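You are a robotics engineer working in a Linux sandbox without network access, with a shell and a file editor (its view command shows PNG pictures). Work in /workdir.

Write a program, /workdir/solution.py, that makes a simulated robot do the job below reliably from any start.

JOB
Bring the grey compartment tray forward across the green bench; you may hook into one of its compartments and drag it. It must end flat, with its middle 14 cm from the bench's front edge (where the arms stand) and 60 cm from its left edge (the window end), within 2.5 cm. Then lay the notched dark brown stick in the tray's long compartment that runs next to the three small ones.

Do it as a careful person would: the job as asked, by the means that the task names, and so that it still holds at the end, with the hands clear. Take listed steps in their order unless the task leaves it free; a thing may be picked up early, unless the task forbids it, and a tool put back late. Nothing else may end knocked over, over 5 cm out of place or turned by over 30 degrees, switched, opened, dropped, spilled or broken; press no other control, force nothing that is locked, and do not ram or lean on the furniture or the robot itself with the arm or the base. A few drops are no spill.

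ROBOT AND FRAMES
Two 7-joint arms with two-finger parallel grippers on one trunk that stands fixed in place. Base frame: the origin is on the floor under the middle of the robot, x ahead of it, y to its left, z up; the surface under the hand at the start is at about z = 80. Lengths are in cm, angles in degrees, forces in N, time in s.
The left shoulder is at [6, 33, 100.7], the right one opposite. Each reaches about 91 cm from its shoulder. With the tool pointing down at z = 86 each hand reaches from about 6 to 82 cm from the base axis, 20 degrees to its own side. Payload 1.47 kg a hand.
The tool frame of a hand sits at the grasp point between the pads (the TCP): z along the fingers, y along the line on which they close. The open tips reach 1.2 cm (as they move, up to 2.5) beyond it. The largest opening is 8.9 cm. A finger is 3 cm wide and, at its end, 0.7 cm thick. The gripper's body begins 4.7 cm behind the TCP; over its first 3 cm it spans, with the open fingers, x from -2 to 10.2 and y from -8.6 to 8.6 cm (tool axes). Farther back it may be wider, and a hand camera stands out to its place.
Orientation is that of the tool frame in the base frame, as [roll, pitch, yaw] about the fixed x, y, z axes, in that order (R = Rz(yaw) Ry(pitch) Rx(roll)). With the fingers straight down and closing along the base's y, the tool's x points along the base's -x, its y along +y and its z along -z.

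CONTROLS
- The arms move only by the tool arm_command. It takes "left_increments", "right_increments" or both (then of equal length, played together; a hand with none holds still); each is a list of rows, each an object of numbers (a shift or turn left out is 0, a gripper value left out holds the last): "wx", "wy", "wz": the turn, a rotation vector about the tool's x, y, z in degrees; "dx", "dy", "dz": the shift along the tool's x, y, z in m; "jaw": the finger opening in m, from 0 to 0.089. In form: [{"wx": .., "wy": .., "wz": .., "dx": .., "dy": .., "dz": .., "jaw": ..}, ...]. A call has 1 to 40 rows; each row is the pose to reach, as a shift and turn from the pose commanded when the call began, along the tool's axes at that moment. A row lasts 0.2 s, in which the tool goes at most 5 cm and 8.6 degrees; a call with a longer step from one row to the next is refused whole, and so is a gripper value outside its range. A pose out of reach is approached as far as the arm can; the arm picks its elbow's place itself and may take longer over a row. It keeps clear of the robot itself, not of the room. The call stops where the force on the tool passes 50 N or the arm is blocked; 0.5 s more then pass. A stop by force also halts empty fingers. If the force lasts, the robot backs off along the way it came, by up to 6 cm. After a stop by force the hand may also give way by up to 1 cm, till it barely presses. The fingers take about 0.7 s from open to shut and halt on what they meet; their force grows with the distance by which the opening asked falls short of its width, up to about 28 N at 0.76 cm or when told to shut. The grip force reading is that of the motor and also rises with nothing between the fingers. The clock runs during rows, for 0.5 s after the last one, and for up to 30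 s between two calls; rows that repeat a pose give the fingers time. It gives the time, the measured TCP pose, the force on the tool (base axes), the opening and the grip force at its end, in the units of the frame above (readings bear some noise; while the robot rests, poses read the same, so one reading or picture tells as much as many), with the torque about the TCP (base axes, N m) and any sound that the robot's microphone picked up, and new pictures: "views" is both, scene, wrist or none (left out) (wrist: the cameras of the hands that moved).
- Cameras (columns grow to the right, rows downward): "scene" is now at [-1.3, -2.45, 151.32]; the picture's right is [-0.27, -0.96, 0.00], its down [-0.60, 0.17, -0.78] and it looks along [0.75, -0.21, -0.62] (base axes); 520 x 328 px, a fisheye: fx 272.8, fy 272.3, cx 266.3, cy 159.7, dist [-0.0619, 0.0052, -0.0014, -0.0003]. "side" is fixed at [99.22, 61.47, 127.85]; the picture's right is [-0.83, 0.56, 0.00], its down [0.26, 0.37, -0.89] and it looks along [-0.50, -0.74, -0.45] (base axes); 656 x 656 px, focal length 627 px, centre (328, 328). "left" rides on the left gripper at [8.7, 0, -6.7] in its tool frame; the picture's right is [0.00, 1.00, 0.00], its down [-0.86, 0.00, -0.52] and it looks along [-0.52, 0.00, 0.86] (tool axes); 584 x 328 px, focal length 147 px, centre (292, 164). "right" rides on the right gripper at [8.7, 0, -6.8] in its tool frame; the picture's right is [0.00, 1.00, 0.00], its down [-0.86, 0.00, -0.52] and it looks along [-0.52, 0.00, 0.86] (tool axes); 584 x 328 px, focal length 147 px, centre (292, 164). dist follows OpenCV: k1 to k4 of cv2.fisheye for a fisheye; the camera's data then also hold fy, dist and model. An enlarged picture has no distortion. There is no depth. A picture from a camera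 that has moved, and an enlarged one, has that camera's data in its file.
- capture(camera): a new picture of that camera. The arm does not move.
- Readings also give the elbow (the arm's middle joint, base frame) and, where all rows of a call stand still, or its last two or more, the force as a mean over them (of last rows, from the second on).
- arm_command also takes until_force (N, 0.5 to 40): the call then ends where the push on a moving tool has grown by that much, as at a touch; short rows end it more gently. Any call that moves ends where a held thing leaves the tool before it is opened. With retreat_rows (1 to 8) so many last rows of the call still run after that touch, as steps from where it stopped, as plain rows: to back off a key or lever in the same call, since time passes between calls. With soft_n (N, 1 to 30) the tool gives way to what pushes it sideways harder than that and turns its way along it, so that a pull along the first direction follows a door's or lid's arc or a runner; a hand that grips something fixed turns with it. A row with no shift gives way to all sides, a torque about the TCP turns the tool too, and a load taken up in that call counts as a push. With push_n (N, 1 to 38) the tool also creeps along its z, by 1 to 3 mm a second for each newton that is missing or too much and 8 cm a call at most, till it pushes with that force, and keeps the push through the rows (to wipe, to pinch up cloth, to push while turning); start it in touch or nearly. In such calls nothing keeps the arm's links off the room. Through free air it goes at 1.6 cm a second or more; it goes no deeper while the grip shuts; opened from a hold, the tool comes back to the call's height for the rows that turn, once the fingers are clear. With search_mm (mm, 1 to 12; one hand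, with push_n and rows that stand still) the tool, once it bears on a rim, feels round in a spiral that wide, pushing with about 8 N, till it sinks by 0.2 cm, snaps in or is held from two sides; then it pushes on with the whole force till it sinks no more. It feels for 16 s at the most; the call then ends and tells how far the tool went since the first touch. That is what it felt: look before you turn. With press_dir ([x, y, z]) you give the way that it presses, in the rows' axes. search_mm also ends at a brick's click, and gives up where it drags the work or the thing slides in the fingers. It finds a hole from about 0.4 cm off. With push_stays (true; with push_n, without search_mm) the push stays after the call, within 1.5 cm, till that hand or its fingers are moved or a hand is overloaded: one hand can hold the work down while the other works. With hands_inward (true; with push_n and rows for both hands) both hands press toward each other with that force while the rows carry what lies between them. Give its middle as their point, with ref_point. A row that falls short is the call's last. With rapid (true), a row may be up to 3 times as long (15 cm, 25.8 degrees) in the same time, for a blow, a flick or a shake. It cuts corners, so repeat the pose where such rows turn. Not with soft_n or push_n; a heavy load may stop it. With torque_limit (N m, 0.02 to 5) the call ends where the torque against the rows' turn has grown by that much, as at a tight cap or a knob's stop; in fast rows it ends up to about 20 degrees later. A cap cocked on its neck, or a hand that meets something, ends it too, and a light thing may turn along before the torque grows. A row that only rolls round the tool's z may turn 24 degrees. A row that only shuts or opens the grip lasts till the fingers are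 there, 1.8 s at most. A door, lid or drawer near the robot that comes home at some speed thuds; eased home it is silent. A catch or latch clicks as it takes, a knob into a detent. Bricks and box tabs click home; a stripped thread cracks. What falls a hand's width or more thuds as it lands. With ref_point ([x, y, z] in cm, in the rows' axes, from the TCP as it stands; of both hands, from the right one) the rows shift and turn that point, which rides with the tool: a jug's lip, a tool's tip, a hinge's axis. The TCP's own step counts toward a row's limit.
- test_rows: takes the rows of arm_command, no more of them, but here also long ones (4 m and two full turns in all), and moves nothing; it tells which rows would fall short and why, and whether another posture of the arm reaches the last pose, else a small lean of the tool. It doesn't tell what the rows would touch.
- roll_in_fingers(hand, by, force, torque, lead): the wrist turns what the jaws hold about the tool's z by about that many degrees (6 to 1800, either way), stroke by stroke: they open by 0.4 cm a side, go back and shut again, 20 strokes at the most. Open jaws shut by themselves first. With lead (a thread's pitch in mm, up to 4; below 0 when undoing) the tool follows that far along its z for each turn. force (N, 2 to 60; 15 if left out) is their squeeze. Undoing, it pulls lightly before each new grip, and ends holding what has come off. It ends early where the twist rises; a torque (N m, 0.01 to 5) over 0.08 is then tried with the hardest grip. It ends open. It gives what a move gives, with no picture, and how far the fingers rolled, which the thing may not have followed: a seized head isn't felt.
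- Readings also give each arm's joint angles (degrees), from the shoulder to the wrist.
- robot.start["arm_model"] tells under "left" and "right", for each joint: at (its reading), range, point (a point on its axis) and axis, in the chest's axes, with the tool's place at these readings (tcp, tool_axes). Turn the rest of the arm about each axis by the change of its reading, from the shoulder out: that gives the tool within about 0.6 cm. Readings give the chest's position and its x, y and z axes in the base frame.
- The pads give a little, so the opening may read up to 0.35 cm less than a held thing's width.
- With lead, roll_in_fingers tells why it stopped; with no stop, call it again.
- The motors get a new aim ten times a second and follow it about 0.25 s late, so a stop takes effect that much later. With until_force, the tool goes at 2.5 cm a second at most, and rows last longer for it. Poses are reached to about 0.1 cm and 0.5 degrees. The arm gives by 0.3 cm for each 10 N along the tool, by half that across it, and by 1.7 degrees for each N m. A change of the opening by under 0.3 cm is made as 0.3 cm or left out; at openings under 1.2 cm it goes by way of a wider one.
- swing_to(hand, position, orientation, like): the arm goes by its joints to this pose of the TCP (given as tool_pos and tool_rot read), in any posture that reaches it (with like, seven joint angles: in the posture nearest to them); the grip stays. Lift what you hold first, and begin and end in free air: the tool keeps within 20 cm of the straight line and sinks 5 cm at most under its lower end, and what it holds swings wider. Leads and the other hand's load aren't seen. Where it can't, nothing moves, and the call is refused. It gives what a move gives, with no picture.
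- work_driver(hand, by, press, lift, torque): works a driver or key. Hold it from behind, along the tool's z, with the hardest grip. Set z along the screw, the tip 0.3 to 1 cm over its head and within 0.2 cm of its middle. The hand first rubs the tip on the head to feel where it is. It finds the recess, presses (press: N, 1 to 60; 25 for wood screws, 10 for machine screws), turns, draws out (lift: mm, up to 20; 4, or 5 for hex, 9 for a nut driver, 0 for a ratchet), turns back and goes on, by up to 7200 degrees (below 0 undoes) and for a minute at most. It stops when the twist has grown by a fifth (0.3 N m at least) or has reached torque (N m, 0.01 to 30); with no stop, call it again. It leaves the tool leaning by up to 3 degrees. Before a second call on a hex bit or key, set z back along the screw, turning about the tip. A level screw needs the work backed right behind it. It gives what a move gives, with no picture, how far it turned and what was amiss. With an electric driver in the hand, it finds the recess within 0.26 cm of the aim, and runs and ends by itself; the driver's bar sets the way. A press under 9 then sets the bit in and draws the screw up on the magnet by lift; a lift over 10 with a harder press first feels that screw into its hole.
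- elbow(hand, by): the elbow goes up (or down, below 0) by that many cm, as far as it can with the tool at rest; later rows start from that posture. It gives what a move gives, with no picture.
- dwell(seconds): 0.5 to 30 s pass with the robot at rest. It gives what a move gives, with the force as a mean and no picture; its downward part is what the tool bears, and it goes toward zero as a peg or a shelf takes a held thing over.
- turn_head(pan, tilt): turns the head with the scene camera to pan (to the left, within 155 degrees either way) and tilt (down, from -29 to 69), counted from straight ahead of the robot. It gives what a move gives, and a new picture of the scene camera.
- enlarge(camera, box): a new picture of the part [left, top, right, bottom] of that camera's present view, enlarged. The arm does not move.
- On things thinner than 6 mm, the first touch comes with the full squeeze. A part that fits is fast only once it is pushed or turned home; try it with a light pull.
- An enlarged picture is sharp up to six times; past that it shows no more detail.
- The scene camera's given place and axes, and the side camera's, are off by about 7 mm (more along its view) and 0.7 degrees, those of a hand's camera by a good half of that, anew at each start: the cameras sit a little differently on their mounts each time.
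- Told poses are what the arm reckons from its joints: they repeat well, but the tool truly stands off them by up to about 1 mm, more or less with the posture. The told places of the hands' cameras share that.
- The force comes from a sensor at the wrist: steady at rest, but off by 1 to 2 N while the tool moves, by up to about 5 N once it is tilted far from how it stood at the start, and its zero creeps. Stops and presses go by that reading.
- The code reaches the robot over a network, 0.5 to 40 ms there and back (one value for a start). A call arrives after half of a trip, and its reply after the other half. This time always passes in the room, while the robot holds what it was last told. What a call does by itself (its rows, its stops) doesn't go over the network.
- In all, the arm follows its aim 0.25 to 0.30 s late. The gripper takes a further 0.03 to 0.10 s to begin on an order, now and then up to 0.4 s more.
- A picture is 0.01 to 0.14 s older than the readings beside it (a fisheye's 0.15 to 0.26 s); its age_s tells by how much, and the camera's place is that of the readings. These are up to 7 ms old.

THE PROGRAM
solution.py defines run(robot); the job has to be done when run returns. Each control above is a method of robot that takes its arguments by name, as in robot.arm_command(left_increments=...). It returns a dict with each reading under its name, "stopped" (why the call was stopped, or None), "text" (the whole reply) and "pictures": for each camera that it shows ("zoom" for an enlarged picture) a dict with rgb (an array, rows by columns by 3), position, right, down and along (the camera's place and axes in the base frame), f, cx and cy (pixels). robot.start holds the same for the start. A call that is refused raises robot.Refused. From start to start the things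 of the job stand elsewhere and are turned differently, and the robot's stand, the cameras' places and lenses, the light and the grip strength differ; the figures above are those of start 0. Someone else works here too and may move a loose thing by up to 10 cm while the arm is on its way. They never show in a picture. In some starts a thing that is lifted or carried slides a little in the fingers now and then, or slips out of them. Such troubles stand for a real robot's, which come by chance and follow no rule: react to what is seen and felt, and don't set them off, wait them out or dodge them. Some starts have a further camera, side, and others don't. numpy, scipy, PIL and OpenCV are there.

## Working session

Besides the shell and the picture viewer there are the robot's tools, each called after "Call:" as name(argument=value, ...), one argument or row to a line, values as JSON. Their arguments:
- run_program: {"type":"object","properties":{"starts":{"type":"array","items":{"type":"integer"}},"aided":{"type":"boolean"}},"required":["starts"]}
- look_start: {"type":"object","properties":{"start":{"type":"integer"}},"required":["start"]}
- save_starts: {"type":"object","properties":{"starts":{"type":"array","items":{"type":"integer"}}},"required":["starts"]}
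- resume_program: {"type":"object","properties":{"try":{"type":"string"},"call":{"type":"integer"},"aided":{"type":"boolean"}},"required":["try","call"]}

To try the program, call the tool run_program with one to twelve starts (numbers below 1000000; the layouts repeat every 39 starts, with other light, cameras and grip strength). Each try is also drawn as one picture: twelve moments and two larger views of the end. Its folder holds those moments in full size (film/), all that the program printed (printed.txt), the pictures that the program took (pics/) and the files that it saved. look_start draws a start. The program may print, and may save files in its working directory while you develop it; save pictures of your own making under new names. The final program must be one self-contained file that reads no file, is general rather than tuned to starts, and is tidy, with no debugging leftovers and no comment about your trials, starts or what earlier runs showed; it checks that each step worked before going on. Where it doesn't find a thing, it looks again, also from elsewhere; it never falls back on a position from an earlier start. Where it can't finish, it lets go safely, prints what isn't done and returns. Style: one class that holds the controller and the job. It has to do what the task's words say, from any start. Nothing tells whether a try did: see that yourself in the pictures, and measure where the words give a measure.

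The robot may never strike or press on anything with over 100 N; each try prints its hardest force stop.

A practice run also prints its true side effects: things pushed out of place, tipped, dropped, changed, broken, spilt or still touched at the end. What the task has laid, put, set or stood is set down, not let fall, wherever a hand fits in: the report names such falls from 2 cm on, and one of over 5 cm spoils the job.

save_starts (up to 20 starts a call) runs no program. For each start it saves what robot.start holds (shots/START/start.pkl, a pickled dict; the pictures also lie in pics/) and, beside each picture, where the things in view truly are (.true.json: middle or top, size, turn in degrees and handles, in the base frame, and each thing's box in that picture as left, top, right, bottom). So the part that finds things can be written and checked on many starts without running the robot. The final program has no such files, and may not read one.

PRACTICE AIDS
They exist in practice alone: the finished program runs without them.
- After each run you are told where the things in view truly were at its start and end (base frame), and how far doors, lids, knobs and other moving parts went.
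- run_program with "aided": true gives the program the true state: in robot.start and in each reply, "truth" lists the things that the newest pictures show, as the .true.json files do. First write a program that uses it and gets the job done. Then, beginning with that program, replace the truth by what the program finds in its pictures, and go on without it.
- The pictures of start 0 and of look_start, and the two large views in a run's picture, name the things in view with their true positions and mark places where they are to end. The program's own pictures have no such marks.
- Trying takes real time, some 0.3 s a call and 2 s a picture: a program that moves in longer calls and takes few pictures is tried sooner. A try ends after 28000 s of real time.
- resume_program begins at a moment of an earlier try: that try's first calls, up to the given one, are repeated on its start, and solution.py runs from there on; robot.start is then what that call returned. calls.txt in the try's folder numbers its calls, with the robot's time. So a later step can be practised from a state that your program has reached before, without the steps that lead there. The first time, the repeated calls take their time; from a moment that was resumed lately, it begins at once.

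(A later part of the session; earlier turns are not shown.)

```bash
cd /workdir; wc -l dev/*.py; cat dev/main.py
```

```text
   61 dev/aided.py
   57 dev/base.py
   73 dev/cal.py
   20 dev/col.py
   31 dev/geo.py
  912 dev/main.py
   38 dev/off.py
    7 dev/show.py
 1199 total
"""Drag the grey compartment tray to its place on the bench, then lay the notched stick in it.

Lengths are in cm and angles in degrees, in the robot's base frame.

A hand's pose is [x, y, z, heading, lean]: heading is the direction in which its camera stands from
the fingers, and lean tips the fingers that way, which lifts the camera.
The tray's pose is [x, y, yaw]; its own x runs from the small compartments to the long ones.
The stick's pose is [x, y, z, heading, pitch], of the middle of its body.
"""
import itertools
from types import SimpleNamespace

import cv2
import numpy as np
from scipy.ndimage import map_coordinates
from scipy.optimize import least_squares
from scipy.spatial.transform import Rotation

# The job.
GOAL_FROM_FRONT = 14.0
GOAL_FROM_LEFT = 60.0
GOAL_SLACK = 1.5
ROUNDS = 12

# The robot.
SIDE = {"left": 1, "right": -1}
SHOULDER = np.array([6.0, 33.0, 100.7])
TCP_TO_WRIST, WRIST_OFFSET, ARM_SPAN = 24.7, 7.6, 62.5
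TIP = 2.5                                   # how far nearly shut fingers reach beyond the TCP
FINGER_HALF_WIDTH, TIP_THICKNESS, FINGER_THICKNESS, TIP_LENGTH = 1.5, 0.7, 1.35, 1.1
WIDE_OPEN = 8.9
TOUCH_N = 4.0

# The things.
BENCH_Z = 80.0
TRAY_HALF = np.array([10.0, 13.0])
RIM_Z, DIVIDER_Z, FLOOR_Z = BENCH_Z + 3.35, BENCH_Z + 3.0, BENCH_Z + 0.4
FOOT_INSET = 0.9
DIVIDERS = np.array([[[-1.45, -12.0], [-1.45, 12.0]], [[4.25, -12.0], [4.25, 12.0]],
                     [[-9.2, -4.1], [-1.45, -4.1]], [[-9.2, 4.1], [-1.45, 4.1]]])
SLOT_X, SLOT_HALF = 1.4, np.array([2.7, 11.6])      # the long compartment next to the small ones
PINCH = np.array([-5.5, 4.1])                       # where a hand takes a short divider
STICK_HALF = np.array([4.2, 1.0, 0.5])

GRIP_HEIGHT = TIP + 0.2                     # of the TCP over the underside of a held stick
CARRY_Z = BENCH_Z + 4.8 + GRIP_HEIGHT
PINCH_Z = FLOOR_Z + 1.0 + TIP

# Poses of the left hand; the right one mirrors them.
CALIBRATION_POSES = ([52, 30, 98, -160, 0], [52, 36, 97, -90, 0], [46, 45, 102, 0, 0])
SPARE_CALIBRATION_POSES = ([46, 30, 95, -45, 10], [48, 28, 95, -130, 0], [42, 52, 100, 0, 10])
SURVEY_POSES = ([56, 17, 110, 0, 24], [62, 26, 108, 0, 32], [46, 14, 108, 0, 15], [54, 34, 108, -40, 25])
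PARK_POSE = [46, 45, 104, 0, 0]


def direction(angle):
    return np.array([np.cos(np.radians(angle)), np.sin(np.radians(angle))])


def turned(points, angle):
    c, s = direction(angle)
    return np.asarray(points, float) @ np.array([[c, s], [-s, c]])


def wrapped(angle, middle, period=360):
    return (angle - middle + period / 2) % period - period / 2 + middle


def at_height(points, z):
    points = np.asarray(points, float)
    return np.concatenate([points, np.full(points.shape[:-1] + (1,), z)], -1)


def grid(low, high, step):
    xs, ys = (np.arange(a, b + step / 2, step) for a, b in zip(low, high))
    return np.stack(np.meshgrid(xs, ys, indexing="ij"), -1)


def corners(half):
    return np.array(list(itertools.product(*[(-h, h) for h in half])))


def box_distance(points, half):
    """Signed distance of plane points from a rectangle about the origin."""
    excess = np.abs(points) - half
    return np.linalg.norm(np.maximum(excess, 0), axis=-1) + np.minimum(excess.max(-1), 0)


def hull_distance(points, vertices):
    """Signed distance of plane points from the convex hull of some vertices."""
    hull = vertices[cv2.convexHull(vertices.astype(np.float32), returnPoints=False).ravel()]
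    edges = np.roll(hull, -1, 0) - hull
    normals = edges[:, ::-1] * [1, -1] / (np.linalg.norm(edges, axis=1, keepdims=True) + 1e-9)
    return (points @ normals.T - (hull * normals).sum(1)).max(-1)


def tool_axes(heading, lean):
    return Rotation.from_euler("ZXY", [heading, 180, lean], degrees=True).as_matrix()


def mirrored(pose, hand):
    return np.array(pose, float) * [1, SIDE[hand], 1, SIDE[hand], 1]


def raised(pose, by):
    """The pose drawn back along the fingers."""
    return np.r_[pose[:3] - by * tool_axes(*pose[3:])[:, 2], pose[3:]]


def reach_margin(hand, pose):
    """How much farther the arm could comfortably stretch at this pose."""
    along = tool_axes(*pose[3:])[:, 2]
    wrist = pose[:3] - TCP_TO_WRIST * along - SHOULDER * [1, SIDE[hand], 1]
    axial = wrist @ along
    return ARM_SPAN - np.hypot(np.linalg.norm(wrist - axial * along) - WRIST_OFFSET, axial)


def from_tray(tray, points):
    return turned(points, tray[2]) + tray[:2]


def to_tray(tray, points):
    return turned(np.asarray(points)[..., :2] - tray[:2], -tray[2])


def tray_corners(tray):
    return np.vstack([at_height(from_tray(tray, corners(TRAY_HALF)), RIM_Z),
                      at_height(from_tray(tray, corners(TRAY_HALF - FOOT_INSET)), BENCH_Z)])


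def tray_crests(tray):
    """Points along the tops of the tray's walls and dividers."""
    rim = [np.linspace(ring[a], ring[b], 80) for ring in (corners(TRAY_HALF), corners(TRAY_HALF - 0.7))
           for a, b in ((0, 1), (1, 3), (3, 2), (2, 0))]
    dividers = [np.linspace(a, b, 80) for a, b in DIVIDERS]
    return np.vstack([at_height(from_tray(tray, np.vstack(rim)), RIM_Z),
                      at_height(from_tray(tray, np.vstack(dividers)), DIVIDER_Z)])


def from_stick(stick, points):
    return np.asarray(points, float) @ tool_axes(*stick[3:]).T + stick[:3]


def stick_axis(stick, half=STICK_HALF[0]):
    return from_stick(stick, np.outer(np.linspace(-half, half, 15), [1, 0, 0]))


def mount_camera(view, mount):
    """Place the view's camera: as told, then shifted and turned by the mount's error."""
    view.position = view.told_position + view.told_axes @ mount[:3]
    view.axes = view.told_axes @ Rotation.from_rotvec(mount[3:], degrees=True).as_matrix()


def project(view, points):
    local = (np.asarray(points, float) - view.position) @ view.axes
    return view.centre + view.focal * local[..., :2] / np.maximum(local[..., 2:], 0.05)


def cast(view, pixels, z):
    """Where the rays through these pixels meet the level z."""
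    rays = at_height((pixels - view.centre) / view.focal, 1.0) @ view.axes.T
    return (view.position + rays * (z - view.position[2]) / rays[..., 2:])[..., :2]


def sample(view, image, points):
    """The image's values where these points appear, 0 outside the picture."""
    pixels = (project(view, points) - 0.5).astype(np.float32)
    values = cv2.remap(image.astype(np.float32), pixels.reshape(len(pixels), -1, 2), None, cv2.INTER_LINEAR)
    return values.reshape(pixels.shape[:-1])


def covered(view, points):
    """Mask of the pixels within the convex hull of these points."""
    mask = np.zeros(view.shape, np.uint8)
    pixels = np.round(project(view, points) - 0.5).astype(np.int32)
    return cv2.fillConvexPoly(mask, cv2.convexHull(pixels), 1) > 0


def best_rectangle(evidence, cells, step, turn, half, ring, ring_weight):
    """Score and [x, y, angle] of the rectangle with most evidence inside it and least in a ring round it."""
    radius = step * np.ceil((np.linalg.norm(half) + ring[1]) / step)
    offsets = grid([-radius] * 2, [radius] * 2, step)
    best = (-np.inf, None)
    for angle in np.arange(-90, 90, turn):
        distance = box_distance(turned(offsets, -angle), half)
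        inside, around = distance < 0, (distance > ring[0]) & (distance < ring[1])
        kernel = inside / inside.sum() - ring_weight * around / around.sum()
        score = cv2.filter2D(evidence.astype(np.float32), -1, kernel, borderType=cv2.BORDER_CONSTANT)
        peak = np.unravel_index(score.argmax(), score.shape)
        if score[peak] > best[0]:
            best = (score[peak], np.r_[cells[peak], angle])
    return best


class TrayAndStick:
    """The controller and the job. A step that goes wrong raises RuntimeError; the job then looks anew."""

    def __init__(self, robot):
        self.robot = robot
        self.readings = dict(robot.start)
        self.mount = {hand: np.zeros(6) for hand in SIDE}
        self.front = self.left = self.goal = None       # an edge is (inward normal, offset)
        self.tray = self.stick = None
        self.clutter = np.zeros((0, 2))
        self.holder = None                              # the hand that has the stick
        self.overhang = 0.0                             # from its TCP to the stick's middle

    # ------------------------------------------------------------------ moving

    def frame(self, hand):
        axes = Rotation.from_euler("xyz", self.readings[hand + "_tool_rot"], degrees=True).as_matrix()
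        return np.array(self.readings[hand + "_tool_pos"], float), axes

    def pose(self, hand):
        position, axes = self.frame(hand)
        heading = wrapped(np.degrees(np.arctan2(axes[0, 1], -axes[1, 1])), -50 * SIDE[hand])
        return np.r_[position, heading, np.degrees(np.arcsin(axes[2, 0]))]

    def gap(self, hand):
        return self.readings[hand + "_finger_gap"]

    def command(self, rows, jaw=None, **options):
        if jaw is not None:
            rows = {hand: [dict(row, jaw=jaw / 100) for row in rows[hand]] for hand in rows}
        reply = self.robot.arm_command(**{hand + "_increments": rows[hand] for hand in rows}, **options)
        self.readings.update(reply)
        if self.holder and jaw is None and self.gap(self.holder) < 0.5:
            self.holder = None
            raise RuntimeError("the stick slipped out of the fingers")
        return reply["stopped"]

    def rows(self, hand, poses):
        position, axes = self.frame(hand)
        rows = []
        for pose in poses:
            shift = axes.T @ (pose[:3] - position) / 100
            turn = Rotation.from_matrix(axes.T @ tool_axes(*pose[3:])).as_rotvec(degrees=True)
            rows.append(dict(zip(("dx", "dy", "dz", "wx", "wy", "wz"), map(float, np.r_[shift, turn]))))
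        return rows

    def move(self, targets, step=4.0, jaw=None, slack=1.0):
        """Take the hands in straight lines to their poses, at most `step` cm a row."""
        starts = {hand: self.pose(hand) for hand in targets}
        ways = {hand: targets[hand] - starts[hand] for hand in targets}
        count = max(max(np.linalg.norm(way[:3]) / step, np.linalg.norm(way[3:]) / 7.5) for way in ways.values())
        legs = int(count // 22) + 1
        pace = np.r_[0.5, np.ones(int(count / legs)), 0.5, 0.0]
        for leg in range(legs):
            shares = (leg + np.cumsum(pace) / pace.sum()) / legs
            stopped = self.command({hand: self.rows(hand, starts[hand] + np.outer(shares, ways[hand]))
                                    for hand in targets}, jaw)
            if stopped:
                raise RuntimeError(stopped)
        for hand, target in targets.items():
            if np.linalg.norm((self.pose(hand) - target)[:3]) > slack:
                raise RuntimeError(f"the {hand} hand fell short of its pose")

    def feel_to(self, hand, target):
        """Move slowly until the hand touches something; return how far short of the target it ended."""
        start = self.pose(hand)
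        count = int(np.linalg.norm((target - start)[:3]) / 2) + 1
        self.command({hand: self.rows(hand, np.linspace(start, target, count + 1)[1:])}, until_force=TOUCH_N)
        return np.linalg.norm((self.pose(hand) - target)[:3])

    def set_jaw(self, hand, opening):
        self.command({hand: [{}, {}]}, jaw=opening)

    def rise(self, hand, by):
        self.move({hand: self.pose(hand) + [0, 0, by, 0, 0]}, step=2.0, slack=3.0)

    def approach(self, hand, pose, slack=1.0):
        """Bring one hand to a pose in free air while the other makes room."""
        other = next(name for name in SIDE if name != hand)
        self.move({hand: pose, other: mirrored(PARK_POSE, other)}, slack=slack)

    def look_with_both(self, pose):
        self.move({hand: mirrored(pose, hand) for hand in SIDE}, jaw=WIDE_OPEN, slack=8.0)
        return [self.look(hand) for hand in SIDE]

    # ------------------------------------------------------------------ seeing

    def look(self, hand):
        """A picture of a hand's camera with its colour measures and the part that the gripper leaves free."""
        reply = self.robot.capture(camera=hand)
        self.readings.update(reply)
        picture = reply["pictures"][hand]
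        view = SimpleNamespace(
            hand=hand, shape=picture["rgb"].shape[:2], grey=picture["rgb"].mean(2),
            focal=picture["f"], centre=np.array([picture["cx"], picture["cy"]]),
            told_position=np.array(picture["position"], float),
            told_axes=np.array([picture["right"], picture["down"], picture["along"]], float).T)
        mount_camera(view, self.mount[hand])
        view.seen = ~self.gripper_mask(view, 0.3 if self.mount[hand].any() else 0.9)
< truncated lines 322-642 >
..., leaning just enough to reach the whole route."""
        heading = wrapped(self.tray[2], 0, 180)
        shifts = np.array([self.tray[:2]] + route) - self.tray[:2]
        for lean in range(20, 45, 4):
            options = []
            for hand, side in itertools.product(SIDE, (1, -1)):
                pose = np.r_[from_tray(self.tray, PINCH * [1, side]), PINCH_Z, heading, lean]
                margin = min(reach_margin(hand, pose + np.r_[shift, 6, 0, 0]) for shift in shifts)
                options.append((margin, hand, pose))
            margin, hand, pose = max(options, key=lambda option: option[0])
            if margin > 0:
                break
        return hand, pose

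    def stick_hand(self):
        """The hand that best reaches both the stick and its compartment."""
        places = [np.r_[place[:2], CARRY_Z, 0, 0] for place in (self.stick, self.goal + [SLOT_X, 0])]
        return max(SIDE, key=lambda hand: reach_margin(hand, places[0]) + 0.3 * reach_margin(hand, places[1]))

    def grip_angles(self, hand):
        """Heading and lean that set the hand square to the stick, within the wrist's range."""
        heading, pitch = self.stick[3:]
        if pitch < 0:
            heading, pitch = heading + 180, -pitch
        heading = wrapped(heading, -50 * SIDE[hand])
        if pitch > 10 and abs(heading) < 165:
            return heading, min(pitch, 40)
        easy = wrapped(heading, -70 * SIDE[hand], 180)
        return easy, pitch if abs(easy - heading) < 90 else -min(pitch, 15)

    def plan_grasp(self, hand, crests):
        """The grasp nearest the stick's middle that leaves the fingers most room."""
        angles = self.grip_angles(hand)
        axes = tool_axes(*angles)
        middle = self.stick[:3] - (GRIP_HEIGHT - STICK_HALF[2]) * axes[:, 2]
        things = (np.vstack([crests, at_height(self.clutter, BENCH_Z + 2.5)]) - middle) @ axes
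        things = things[(things[:, 2] < TIP) & (np.linalg.norm(things[:, :2], axis=1) < 9)]
        thickness = np.where(things[:, 2] > TIP - TIP_LENGTH, TIP_THICKNESS, FINGER_THICKNESS)
        grasps = []
        for opening, along, across in itertools.product((4.5, 3.6, 2.8), np.arange(-4, 4.1, 0.5),
                                                        np.arange(-0.9, 1.0, 0.15)):
            play = opening / 2 - STICK_HALF[1] - abs(across)
            half = np.c_[np.full(len(things), FINGER_HALF_WIDTH), opening / 2 + thickness]
            room = box_distance(things[:, :2] - [along, across], half).min(initial=5.0)
            if play > 0.2:
                grasps.append(SimpleNamespace(pose=np.r_[middle + axes @ [along, across, 0], angles],
                                              opening=opening, along=along, room=room,
                                              merit=min(room, play) + 0.1 * min(room, 1.0) - 0.12 * abs(along)))
        return max(grasps, key=lambda grasp: grasp.merit)

    def free_spot(self, hand):
        """A pose over the nearest clear piece of bench, off the tray's way."""
        pose = self.pose(hand)
        spots = self.work_area(2.0).reshape(-1, 2)
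        spots = spots[np.argsort(np.linalg.norm(spots - pose[:2], axis=1))]
        clear = (self.tray_distance(spots, [self.goal]).min(0) > 9) & (self.inside_bench(spots) > 8)
        for spot in spots[clear]:
            place = np.r_[spot, CARRY_Z, wrapped(pose[3], -70 * SIDE[hand], 180), 0]
            if reach_margin(hand, place) > 2 and np.linalg.norm(self.clutter - spot, axis=1).min(initial=99) > 9:
                return place
        raise RuntimeError("there is no clear place for the stick")

    # ------------------------------------------------------------------ the steps

    def measure_bench(self):
        """Calibrate the hand cameras, find the bench's front and left edges and from them the goal."""
        views = []
        for poses in (CALIBRATION_POSES, SPARE_CALIBRATION_POSES):
            for pose in poses:
                views += self.look_with_both(pose)
            calibrated = [self.calibrate([view for view in views if view.hand == hand]) for hand in SIDE]
            self.front, self.left = self.find_edge(views, 0), self.find_edge(views, -90)
            if all(calibrated) and self.front and self.left and abs(self.front[0] @ self.left[0]) < 0.05:
                self.goal = np.linalg.solve([self.front[0], self.left[0]],
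                                            [self.front[1] + GOAL_FROM_FRONT, self.left[1] + GOAL_FROM_LEFT])
                return
        raise RuntimeError("the bench's edges could not be measured")

    def survey(self):
        """With both hands high and clear, find the tray, the stick and the clutter."""
        for pose in SURVEY_POSES:
            views = self.look_with_both(pose)
            self.tray, self.stick = self.find_tray(views), None
            if self.tray is not None:
                self.stick = self.find_stick(views)
                self.clutter = self.find_clutter(views)
            if self.stick is not None:
                return
        if self.tray is None or self.tray_placed():
            raise RuntimeError("the tray is not in sight" if self.tray is None else "the stick is not in sight")

    def take_divider(self, target):
        """Reach into the tray's small compartments and take the divider between two; return the hand."""
        for _ in range(4):
            hand, pose = self.plan_pinch(self.plan_route(target))
            hover = pose + [0, 0, 7, 0, 0]
            if np.linalg.norm((self.pose(hand) - hover)[:3]) > 1.5:
                self.approach(hand, hover, slack=4.0)
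            self.set_jaw(hand, 3.5)
            expected = self.tray
            self.refresh_tray(self.look(hand))
            if np.linalg.norm(self.tray[:2] - expected[:2]) > 1.0:
                continue
            pose[:2] = from_tray(self.tray, to_tray(expected, pose))
            pose[3] = wrapped(self.tray[2], pose[3], 180)
            self.move({hand: pose + [0, 0, 3.6, 0, 0]})
            if self.feel_to(hand, pose) < 0.6:
                self.set_jaw(hand, 0.0)
                tray = self.fit_tray([self.look(hand)], self.tray)
                if tray is not None and 0.1 < self.gap(hand) < 1.0:
                    x, y = to_tray(tray, self.pose(hand))
                    if abs(x - PINCH[0]) < 2.0 and abs(abs(y) - PINCH[1]) < 0.8:
                        self.tray = tray
                        return hand
                self.set_jaw(hand, self.gap(hand) + 1.5)
            self.rise(hand, 7.0)
            self.refresh_tray(self.look(hand))
        raise RuntimeError("the fingers did not get into the tray")

    def drag_tray(self, target):
        """Slide the tray over the bench until its middle is at the target."""
        hand = self.take_divider(target)
        route = self.plan_route(target)
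        if target is self.goal and self.stick_in_way(route):
            raise RuntimeError("the stick lies in the tray's way")
        for stop in route + [target]:
            shift = stop - self.tray[:2]
            if np.linalg.norm(shift) > 0.3:
                pose = self.pose(hand)
                self.move({hand: np.r_[pose[:2] + shift, PINCH_Z + 0.1, pose[3:]]}, step=2.0)
                tray = self.fit_tray([self.look(hand)], np.r_[stop, self.tray[2]])
                if tray is None or self.gap(hand) < 0.1:
                    raise RuntimeError("the tray did not follow the hand")
                self.tray = tray
        self.set_jaw(hand, 2.0)
        self.rise(hand, 8.0)

    def inspect_stick(self, hand):
        """Look at the stick from close above; from two places if the tray may prop it up."""
        heading = self.grip_angles(hand)[0]
        stands = [(8.0, 20), (1.0, 0)] if self.near_tray(self.stick) else [(2.0, 0)]
        views = []
        for back, lean in stands:
            place = self.stick[:2] - back * direction(heading)
            self.approach(hand, np.r_[place, BENCH_Z + 13, heading, lean], slack=6.0)
            views.append(self.look(hand))
        tray = self.fit_tray(views, self.tray) if self.near_tray(self.stick) else None
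        if tray is not None:
            self.tray = tray
        self.stick = self.find_stick(views)
        if self.stick is None:
            raise RuntimeError("the stick is not where it was")

    def pick_stick(self):
        """Grip the stick and lift it; return False if there is no call to, or no room yet."""
        hand = self.stick_hand()
        for _ in range(5):
            expected = self.stick
            self.inspect_stick(hand)
            if self.stick_laid():
                return False
            if np.linalg.norm((self.stick - expected)[:2]) > 2.5:
                continue
            grasp = self.plan_grasp(hand, tray_crests(self.tray))
            if grasp.room < 0.15 and self.near_tray(self.stick) and not self.in_tray(self.stick):
                self.make_room()
                return False
            clear = self.near_tray(self.stick)
            self.move({hand: raised(grasp.pose, 5.0 if clear else 3.0)}, jaw=grasp.opening)
            if self.feel_to(hand, grasp.pose) < 0.4 and self.stick_between_fingers(hand):
                self.set_jaw(hand, 0.0)
                if 0.7 < self.gap(hand) < 2.7:
                    self.holder, self.overhang = hand, -grasp.along
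                    self.lift_stick()
                    return True
                self.set_jaw(hand, grasp.opening)
            self.move({hand: raised(self.pose(hand), 7.0)}, step=2.0, jaw=grasp.opening, slack=3.0)
            self.set_jaw(hand, WIDE_OPEN)
        raise RuntimeError("the fingers did not get hold of the stick")

    def stick_between_fingers(self, hand):
        view = self.look(hand)
        axis = stick_axis(self.stick, 3.2)
        seen = sample(view, view.seen, axis) > 0.5
        return (sample(view, self.stick_masks(view)[1], axis)[seen] < 0.5).sum() <= 2

    def lift_stick(self):
        """Raise the held stick until it clears the tray's rim, and level it."""
        pose = self.pose(self.holder)
        pose[2] = max(CARRY_Z + 0.08 * abs(pose[4]), pose[2] + 1.0)
        self.move({self.holder: pose}, step=2.0)
        if abs(pose[4]) > 3:
            self.move({self.holder: np.r_[pose[:4], 0]})

    def make_room(self):
        """Draw the tray away from a stick that lies too close to it for the fingers."""
        away = from_tray(self.tray, np.clip(to_tray(self.tray, self.stick), -TRAY_HALF, TRAY_HALF)) - self.stick[:2]
        target = self.tray[:2] + 6.0 * away / np.linalg.norm(away)
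        target += self.front[0] * max(0.0, TRAY_HALF[0] - self.inside_bench(target))
        self.look_with_both(SURVEY_POSES[0])
        self.drag_tray(target)

    def set_down(self, pose, floor, leeway):
        """Lower the stick from the pose and let go once it rests; return False if it stops too high."""
        hand = self.holder
        short = self.feel_to(hand, np.r_[pose[:2], floor + GRIP_HEIGHT - 0.6, pose[3:]])
        if short > 0.6 + leeway:
            self.move({hand: pose}, step=2.0)
            return False
        self.holder = None
        self.set_jaw(hand, max(self.gap(hand) + 0.45, 2.2))
        self.move({hand: np.r_[self.pose(hand)[:2], CARRY_Z + 2, pose[3:]]}, step=1.5, slack=3.0)
        return True

    def lay_aside(self):
        """Lay the held stick on a clear piece of bench."""
        pose = self.free_spot(self.holder)
        self.move({self.holder: pose}, step=3.0)
        if not self.set_down(pose, BENCH_Z, 2.0):
            raise RuntimeError("the stick did not reach the bench")

    def slot_pose(self, along):
        """The pose that holds the stick's middle over its compartment, `along` cm toward the arm's side."""
        heading = wrapped(self.tray[2] + 90, -90 * SIDE[self.holder], 180)
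        place = from_tray(self.tray, [SLOT_X, 0]) - (along + self.overhang) * direction(heading)
        return np.r_[place, CARRY_Z, heading, 0]

    def lay_in_tray(self):
        """Carry the stick in over its compartment's end, check the fit from above and lay it down."""
        hand = self.holder
        if not self.in_tray(self.pose(hand)):
            self.move({hand: self.slot_pose(TRAY_HALF[1] + STICK_HALF[0] + 1.5)}, step=3.0)
            self.refresh_tray(self.look(hand))
        for _ in range(4):
            if not self.tray_placed():
                raise RuntimeError("the tray has left its place")
            self.move({hand: self.slot_pose(3.0)}, step=3.0)
            expected = self.tray
            self.refresh_tray(self.look(hand))
            if np.linalg.norm(self.tray[:2] - expected[:2]) < 0.6:
                pose = self.slot_pose(3.0)
                self.move({hand: pose - [0, 0, 0.6, 0, 0]})
                if self.set_down(pose, FLOOR_Z, 0.85):
                    return
                self.refresh_tray(self.look(hand))
        raise RuntimeError("the stick did not go down into its compartment")

    def let_go(self):
        """Leave both hands empty and above everything on the bench."""
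        if self.holder:
            try:
                self.lay_aside()
            except (RuntimeError, self.robot.Refused):
                if self.holder:
                    self.set_down(self.pose(self.holder), BENCH_Z, np.inf)
        for hand in SIDE:
            height = self.pose(hand)[2]
            if height < CARRY_Z + 2:
                if self.gap(hand) < 1.0:
                    self.set_jaw(hand, 2.0)
                self.rise(hand, CARRY_Z + 4 - height)

    def next_step(self):
        """Look, and do what the job needs next; return True if it needs nothing."""
        if self.goal is None:
            self.measure_bench()
        self.survey()
        if not self.tray_placed():
            if not self.stick_in_way(self.plan_route(self.goal)):
                self.drag_tray(self.goal)
            elif self.pick_stick():
                self.lay_aside()
        elif self.stick_laid():
            return True
        elif self.pick_stick():
            self.lay_in_tray()
        return False

    def run(self):
        for _ in range(ROUNDS):
            try:
                if self.next_step():
                    miss = np.linalg.norm(self.tray[:2] - self.goal)
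                    print(f"Done: the tray stands {miss:.1f} cm from its place and the stick lies in it.")
                    return
            except (RuntimeError, self.robot.Refused) as trouble:
                print(f"Looking again: {trouble}.")
                try:
                    self.let_go()
                except (RuntimeError, self.robot.Refused) as further:
                    print(f"The hands did not get clear: {further}.")
        if not self.tray_placed():
            print("Not done: the tray was not seen at its place.")
        if not self.stick_laid():
            print("Not done: the stick was not seen lying in the long compartment.")


def run(robot):
    TrayAndStick(robot).run()
```

```bash
cd /workdir; cat dev/off.py; cat dev/base.py; cat dev/aided.py; cat mont.py; ls; ls runs* 2>/dev/null; nproc
```

```text
"""offline perception test on the aided logs"""
import sys,pickle,time; sys.path[:0]=['dev','.']
import numpy as np, main as m
np.set_printoptions(suppress=True,linewidth=200,precision=2)
class Fake:
    def __init__(s): s.start={}
    def capture(s,camera): return dict(s.e['st'],pictures={camera:s.e['pic']})
def load(s):
    L=pickle.load(open(f'data/a{s}.pkl','rb')); f=Fake(); J=m.TrayAndStick(f)
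    def view(e): f.e=e; v=J.look(e['cam']); v.e=e; return v
    return L,J,view
def terr(t,e):
    T=e['T']['drawer tray']
    return None if t is None else np.r_[t[:2]-T['centre'][:2],m.wrapped(t[2]-T['yaw']-90,0)]
def serr(t,e):
    T=e['T']['notched wooden stick']
    return None if t is None else np.r_[m.turned(t[:2]-T['centre'][:2],-T['yaw']-90),t[2]-T['centre'][2]+.4,m.wrapped(t[3]-T['yaw']-90,0,180),t[4]]
if __name__=='__main__':
  for s in map(int,sys.argv[1:]):
    L,J,view=load(s); t0=time.time()
    V=[view(e) for e in L if e['name'] in 'A B C'.split()]
    ok=[J.calibrate([v for v in V if v.hand==h]) for h in m.SIDE]
    J.front,J.left=J.find_edge(V,0),J.find_edge(V,-90)
    J.goal=np.linalg.solve([J.front[0],J.left[0]],[J.front[1]+14,J.left[1]+60])
    st=L[-1]['T']['green bench front strip']['top']
    print(s,ok,'goal err',J.goal-[st[0]+.5,st[1]+15],J.front[0],J.left[0],'t',round(time.time()-t0,1))
    for n in('D','D2','D3'):
        t0=time.time(); V=[view(e) for e in L if e['name']==n]; e=V[0].e
        J.tray=J.find_tray(V); J.stick=J.find_stick(V) if J.tray is not None else None
        print('  ',n,'tray',terr(J.tray,e),'stick',serr(J.stick,e),[o and round(float(o.score),2) for o in map(J.stick_outline,V)],J.stick_laid(),round(time.time()-t0,1))
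    out=[]
    for e in L:
        T=e['T']['drawer tray']; J.tray=np.r_[T['centre'][:2],T['yaw']+90]
        if e['name'] in('trayhover91','pinch','drag1','drag2','gate','over'):
            out.append(f"{e['name']} {terr(J.fit_tray([view(e)],J.tray+[.8,-.7,2]),e)}")
        if e['name'] in('stickhover96','stickhover88','up2'):
            out.append(f"{e['name']} {serr(J.find_stick([view(e)]),e)}")
    print('     ','; '.join(out))
import numpy as np, pickle, cv2
from scipy.spatial.transform import Rotation as Rot
SIDE={'left':1,'right':-1}
def ori(h,lean):
    return Rot.from_euler('ZXY',[h,180,lean],degrees=True).as_matrix()
class B:
    def __init__(s,robot):
        s.r=robot; s.st=dict(robot.start); s.log=[]; s.T={}; s.up(robot.start)
        for c in ('left','right'):
            if c in robot.start['pictures']: s.save('start',c,robot.start['pictures'][c])
    def up(s,rep):
        s.st.update(rep)
        for t in rep.get('truth',[]) or []: s.T[t['name']]=t
        return rep
    def frame(s,h):
        return np.array(s.st[h+'_tool_pos'],float),Rot.from_euler('xyz',s.st[h+'_tool_rot'],degrees=True).as_matrix()
    def pose(s,h):
        p,R=s.frame(h)
        hd=np.degrees(np.arctan2(R[0,1],-R[1,1])); mid=-70*SIDE[h]
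        hd=(hd-mid+180)%360-180+mid
        return np.r_[p,hd,np.degrees(np.arcsin(R[2,0]))]
    def go(s,targets,jaw=None,step=4.,rest=1,**kw):
        P={h:s.pose(h) for h in targets}
        T={h:(P[h] if t is None else np.array(t,float)) for h,t in targets.items()}
        n=max(max(np.linalg.norm((T[h]-P[h])[:3])/step,np.linalg.norm((T[h]-P[h])[3:])/7.5) for h in T)
        n=int(np.ceil(n))
        w=np.r_[.5,np.ones(max(n-1,0)),.5] if n else np.ones(1)
        ts=list(np.cumsum(w)/w.sum())+[1]*rest
        args={}
        for h in T:
            p0,R0=s.frame(h); rows=[]
            for t in ts:
                q=P[h]+(T[h]-P[h])*t
                v=np.r_[R0.T@(q[:3]-p0)/100,Rot.from_matrix(R0.T@ori(*q[3:])).as_rotvec(degrees=True)]
                if targets[h] is None: v*=0
                r=dict(zip(('dx','dy','dz','wx','wy','wz'),map(float,v)))
                if jaw is not None: r['jaw']=jaw/100
                rows.append(r)
            args[h+'_increments']=rows
        rep=s.up(s.r.arm_command(**args,**kw))
        for h in T: print(h[0],np.round(T[h],1),jaw,'->',np.round(s.pose(h),2),'F',rep[h+'_force'],'gap',rep[h+'_finger_gap'],rep[h+'_grasp_force'],np.round(rep[h+'_joint angles']).astype(int),rep['stopped'],rep['clock'])
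        return rep
    def save(s,name,c,pic):
        s.log.append(dict(name=name,cam=c,pic=pic,T=dict(s.T),st={k:v for k,v in s.st.items() if k not in('pictures','arm_model','text','truth')}))
    def dump(s): pickle.dump(s.log,open('log.pkl','wb'))
    def cap(s,c,name=''):
        rep=s.up(s.r.capture(camera=c)); s.save(name,c,rep['pictures'][c])
        print('   ',name,[(t['name'][:6],t['centre'],t['yaw'],t['tilt']) for t in rep['truth'] if t['name'] in('drawer tray','notched wooden stick')])
        return rep
    def zoom(s,c,box,name=''):
        rep=s.up(s.r.enlarge(camera=c,box=[int(b) for b in box])); s.save(name,c,rep['pictures']['zoom'])
        return rep
def proj(pic,P):
    d=np.asarray(P,float)-pic['position']
    z=d@pic['along']
    return np.stack([pic['cx']+pic['f']*(d@pic['right'])/z,pic['cy']+pic['f']*(d@pic['down'])/z],-1)
np.set_printoptions(suppress=True,linewidth=200)
def run(robot):
    b=B(robot)
    try: job(b,robot)
    finally: b.dump()
def job(b,robot):
    side=robot.start['pictures'].get('side')
    def sz(P,half,name):
        if side is None: return
        u=np.clip(proj(side,P),half,656-half); b.zoom('side',[u[0]-half,u[1]-half,u[0]+half,u[1]+half],name)
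    def both(x,y,z,hd,lean,name):
        b.go({h:[x,y*s,z,-hd*s,lean] for h,s in SIDE.items()},jaw=0)
        for h in SIDE: b.cap(h,name)
    both(52,30,98,160,0,'A')
    both(52,36,96,90,0,'B')
    both(46,45,102,0,0,'C')
    both(58,20,110,0,28,'D')
    strip=b.T['green bench front strip']['top']; goal=np.array([strip[0]+.5,strip[1]+15])
    b.go({'right':[48,-35,104,20,0]})
    lean=20
    for k in range(3):
        for z in (100,91):
            c=np.array(b.T['drawer tray']['centre'][:2])
            b.go({'left':[c[0]-5.5-(z-91)*.6,c[1]+4.05,z,0,lean]},jaw=3.5); b.cap('left','trayhover%d'%z)
        c=np.array(b.T['drawer tray']['centre'][:2])
        b.go({'left':[c[0]-5.5,c[1]+4.05,87.5,0,lean]}); b.cap('left','traylow')
        if np.linalg.norm(c-b.T['drawer tray']['centre'][:2])<.7:
            rep=b.go({'left':[c[0]-5.5,c[1]+4.05,83.9,0,lean]},until_force=5); b.cap('left','in')
            if np.linalg.norm(c-b.T['drawer tray']['centre'][:2])<.7: break
        b.go({'left':b.pose('left')+[0,0,5,0,0]})
    b.go({'left':None},jaw=0)
    b.cap('left','pinch')
    c=np.array(b.T['drawer tray']['centre'][:2]); p=b.pose('left'); d=goal-c
    b.go({'left':p+[min(0,max(d[0],goal[0]+22-c[0])),d[1],0.1,0,0]},step=2); b.cap('left','drag1')
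    b.go({'left':p+[d[0],d[1],0.1,0,0]},step=2); b.cap('left','drag2')
    b.go({'left':None},jaw=2)
    b.go({'left':p+[d[0],d[1],8,0,0]}); b.cap('left','out')
    both(54,20,110,0,20,'D2')
    b.go({'left':[46,45,104,0,0]})
    for k in range(3):
        for z in (96,88):
            t=b.T['notched wooden stick']; hd=(t['yaw']+90+20)%180-20
            b.go({'right':[*t['centre'][:2],z,hd,0]},jaw=4.5); b.cap('right','stickhover%d'%z)
        t=b.T['notched wooden stick']; hd=(t['yaw']+90+20)%180-20; s=t['centre'][:2]
        b.go({'right':[*s,85.5,hd,0]})
        b.go({'right':[*s,82.0,hd,0]},until_force=4); 
        z=b.pose('right')[2]+.3
        b.go({'right':[*s,z,hd,0]}); b.cap('right','around')
        if np.linalg.norm(np.array(s)-b.T['notched wooden stick']['centre'][:2])<1: break
        b.go({'right':b.pose('right')+[0,0,6,0,0]})
    b.go({'right':None},jaw=0); b.cap('right','grip')
    b.go({'right':[*s,z+4.7,hd,0]},step=2); b.cap('right','lift')
    tr=b.T['tray']['top']; ty=b.T['drawer tray']['yaw']+180
    b.go({'right':[tr[0],tr[1]-19,z+4.7,ty,0]},step=3); b.cap('right','gate')
    b.go({'right':[tr[0],tr[1]-3,z+4.7,ty,0]},step=3); b.cap('right','over')
    tr=b.T['tray']['top']
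    b.go({'right':[tr[0],tr[1]-3,z+3.7,ty,0]})
    rep=b.go({'right':[tr[0],tr[1]-3,z,ty,0]},until_force=3); b.cap('right','down')
    b.go({'right':None},jaw=2.4); b.cap('right','open')
    b.go({'right':[tr[0],tr[1]-3,z+6,ty,0]},step=1.5); b.cap('right','up')
    b.go({'right':[tr[0],tr[1]-10,98,ty,0]}); b.cap('right','up2')
    both(54,20,110,0,20,'D3')
import sys
from PIL import Image, ImageDraw
def mont(files,out,cols,scale=1.0,labels=None):
    ims=[Image.open(f).convert('RGB') if isinstance(f,str) else Image.fromarray(f) for f in files]
    ims=[i.resize((int(i.width*scale),int(i.height*scale)),Image.LANCZOS) for i in ims]
    w=max(i.width for i in ims);h=max(i.height for i in ims)
    rows=(len(ims)+cols-1)//cols
    M=Image.new('RGB',(w*cols,h*rows))
    for k,i in enumerate(ims):
        M.paste(i,((k%cols)*w,(k//cols)*h))
        ImageDraw.Draw(M).text(((k%cols)*w+3,(k//cols)*h+3),str(labels[k]) if labels else (files[k][-40:] if isinstance(files[k],str) else str(k)),fill=(255,255,0))
    M.save(out)
if __name__=='__main__':
    mont(sys.argv[4:],sys.argv[1],int(sys.argv[2]),float(sys.argv[3]))
data
dev
mont.py
pics
runs
shots
solution.py
start0
summ.py
002_start0
003_start0
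004_start0
005_start0
006_start1
006_start13
006_start16
006_start18
006_start2
006_start3
006_start6
006_start9
2
```

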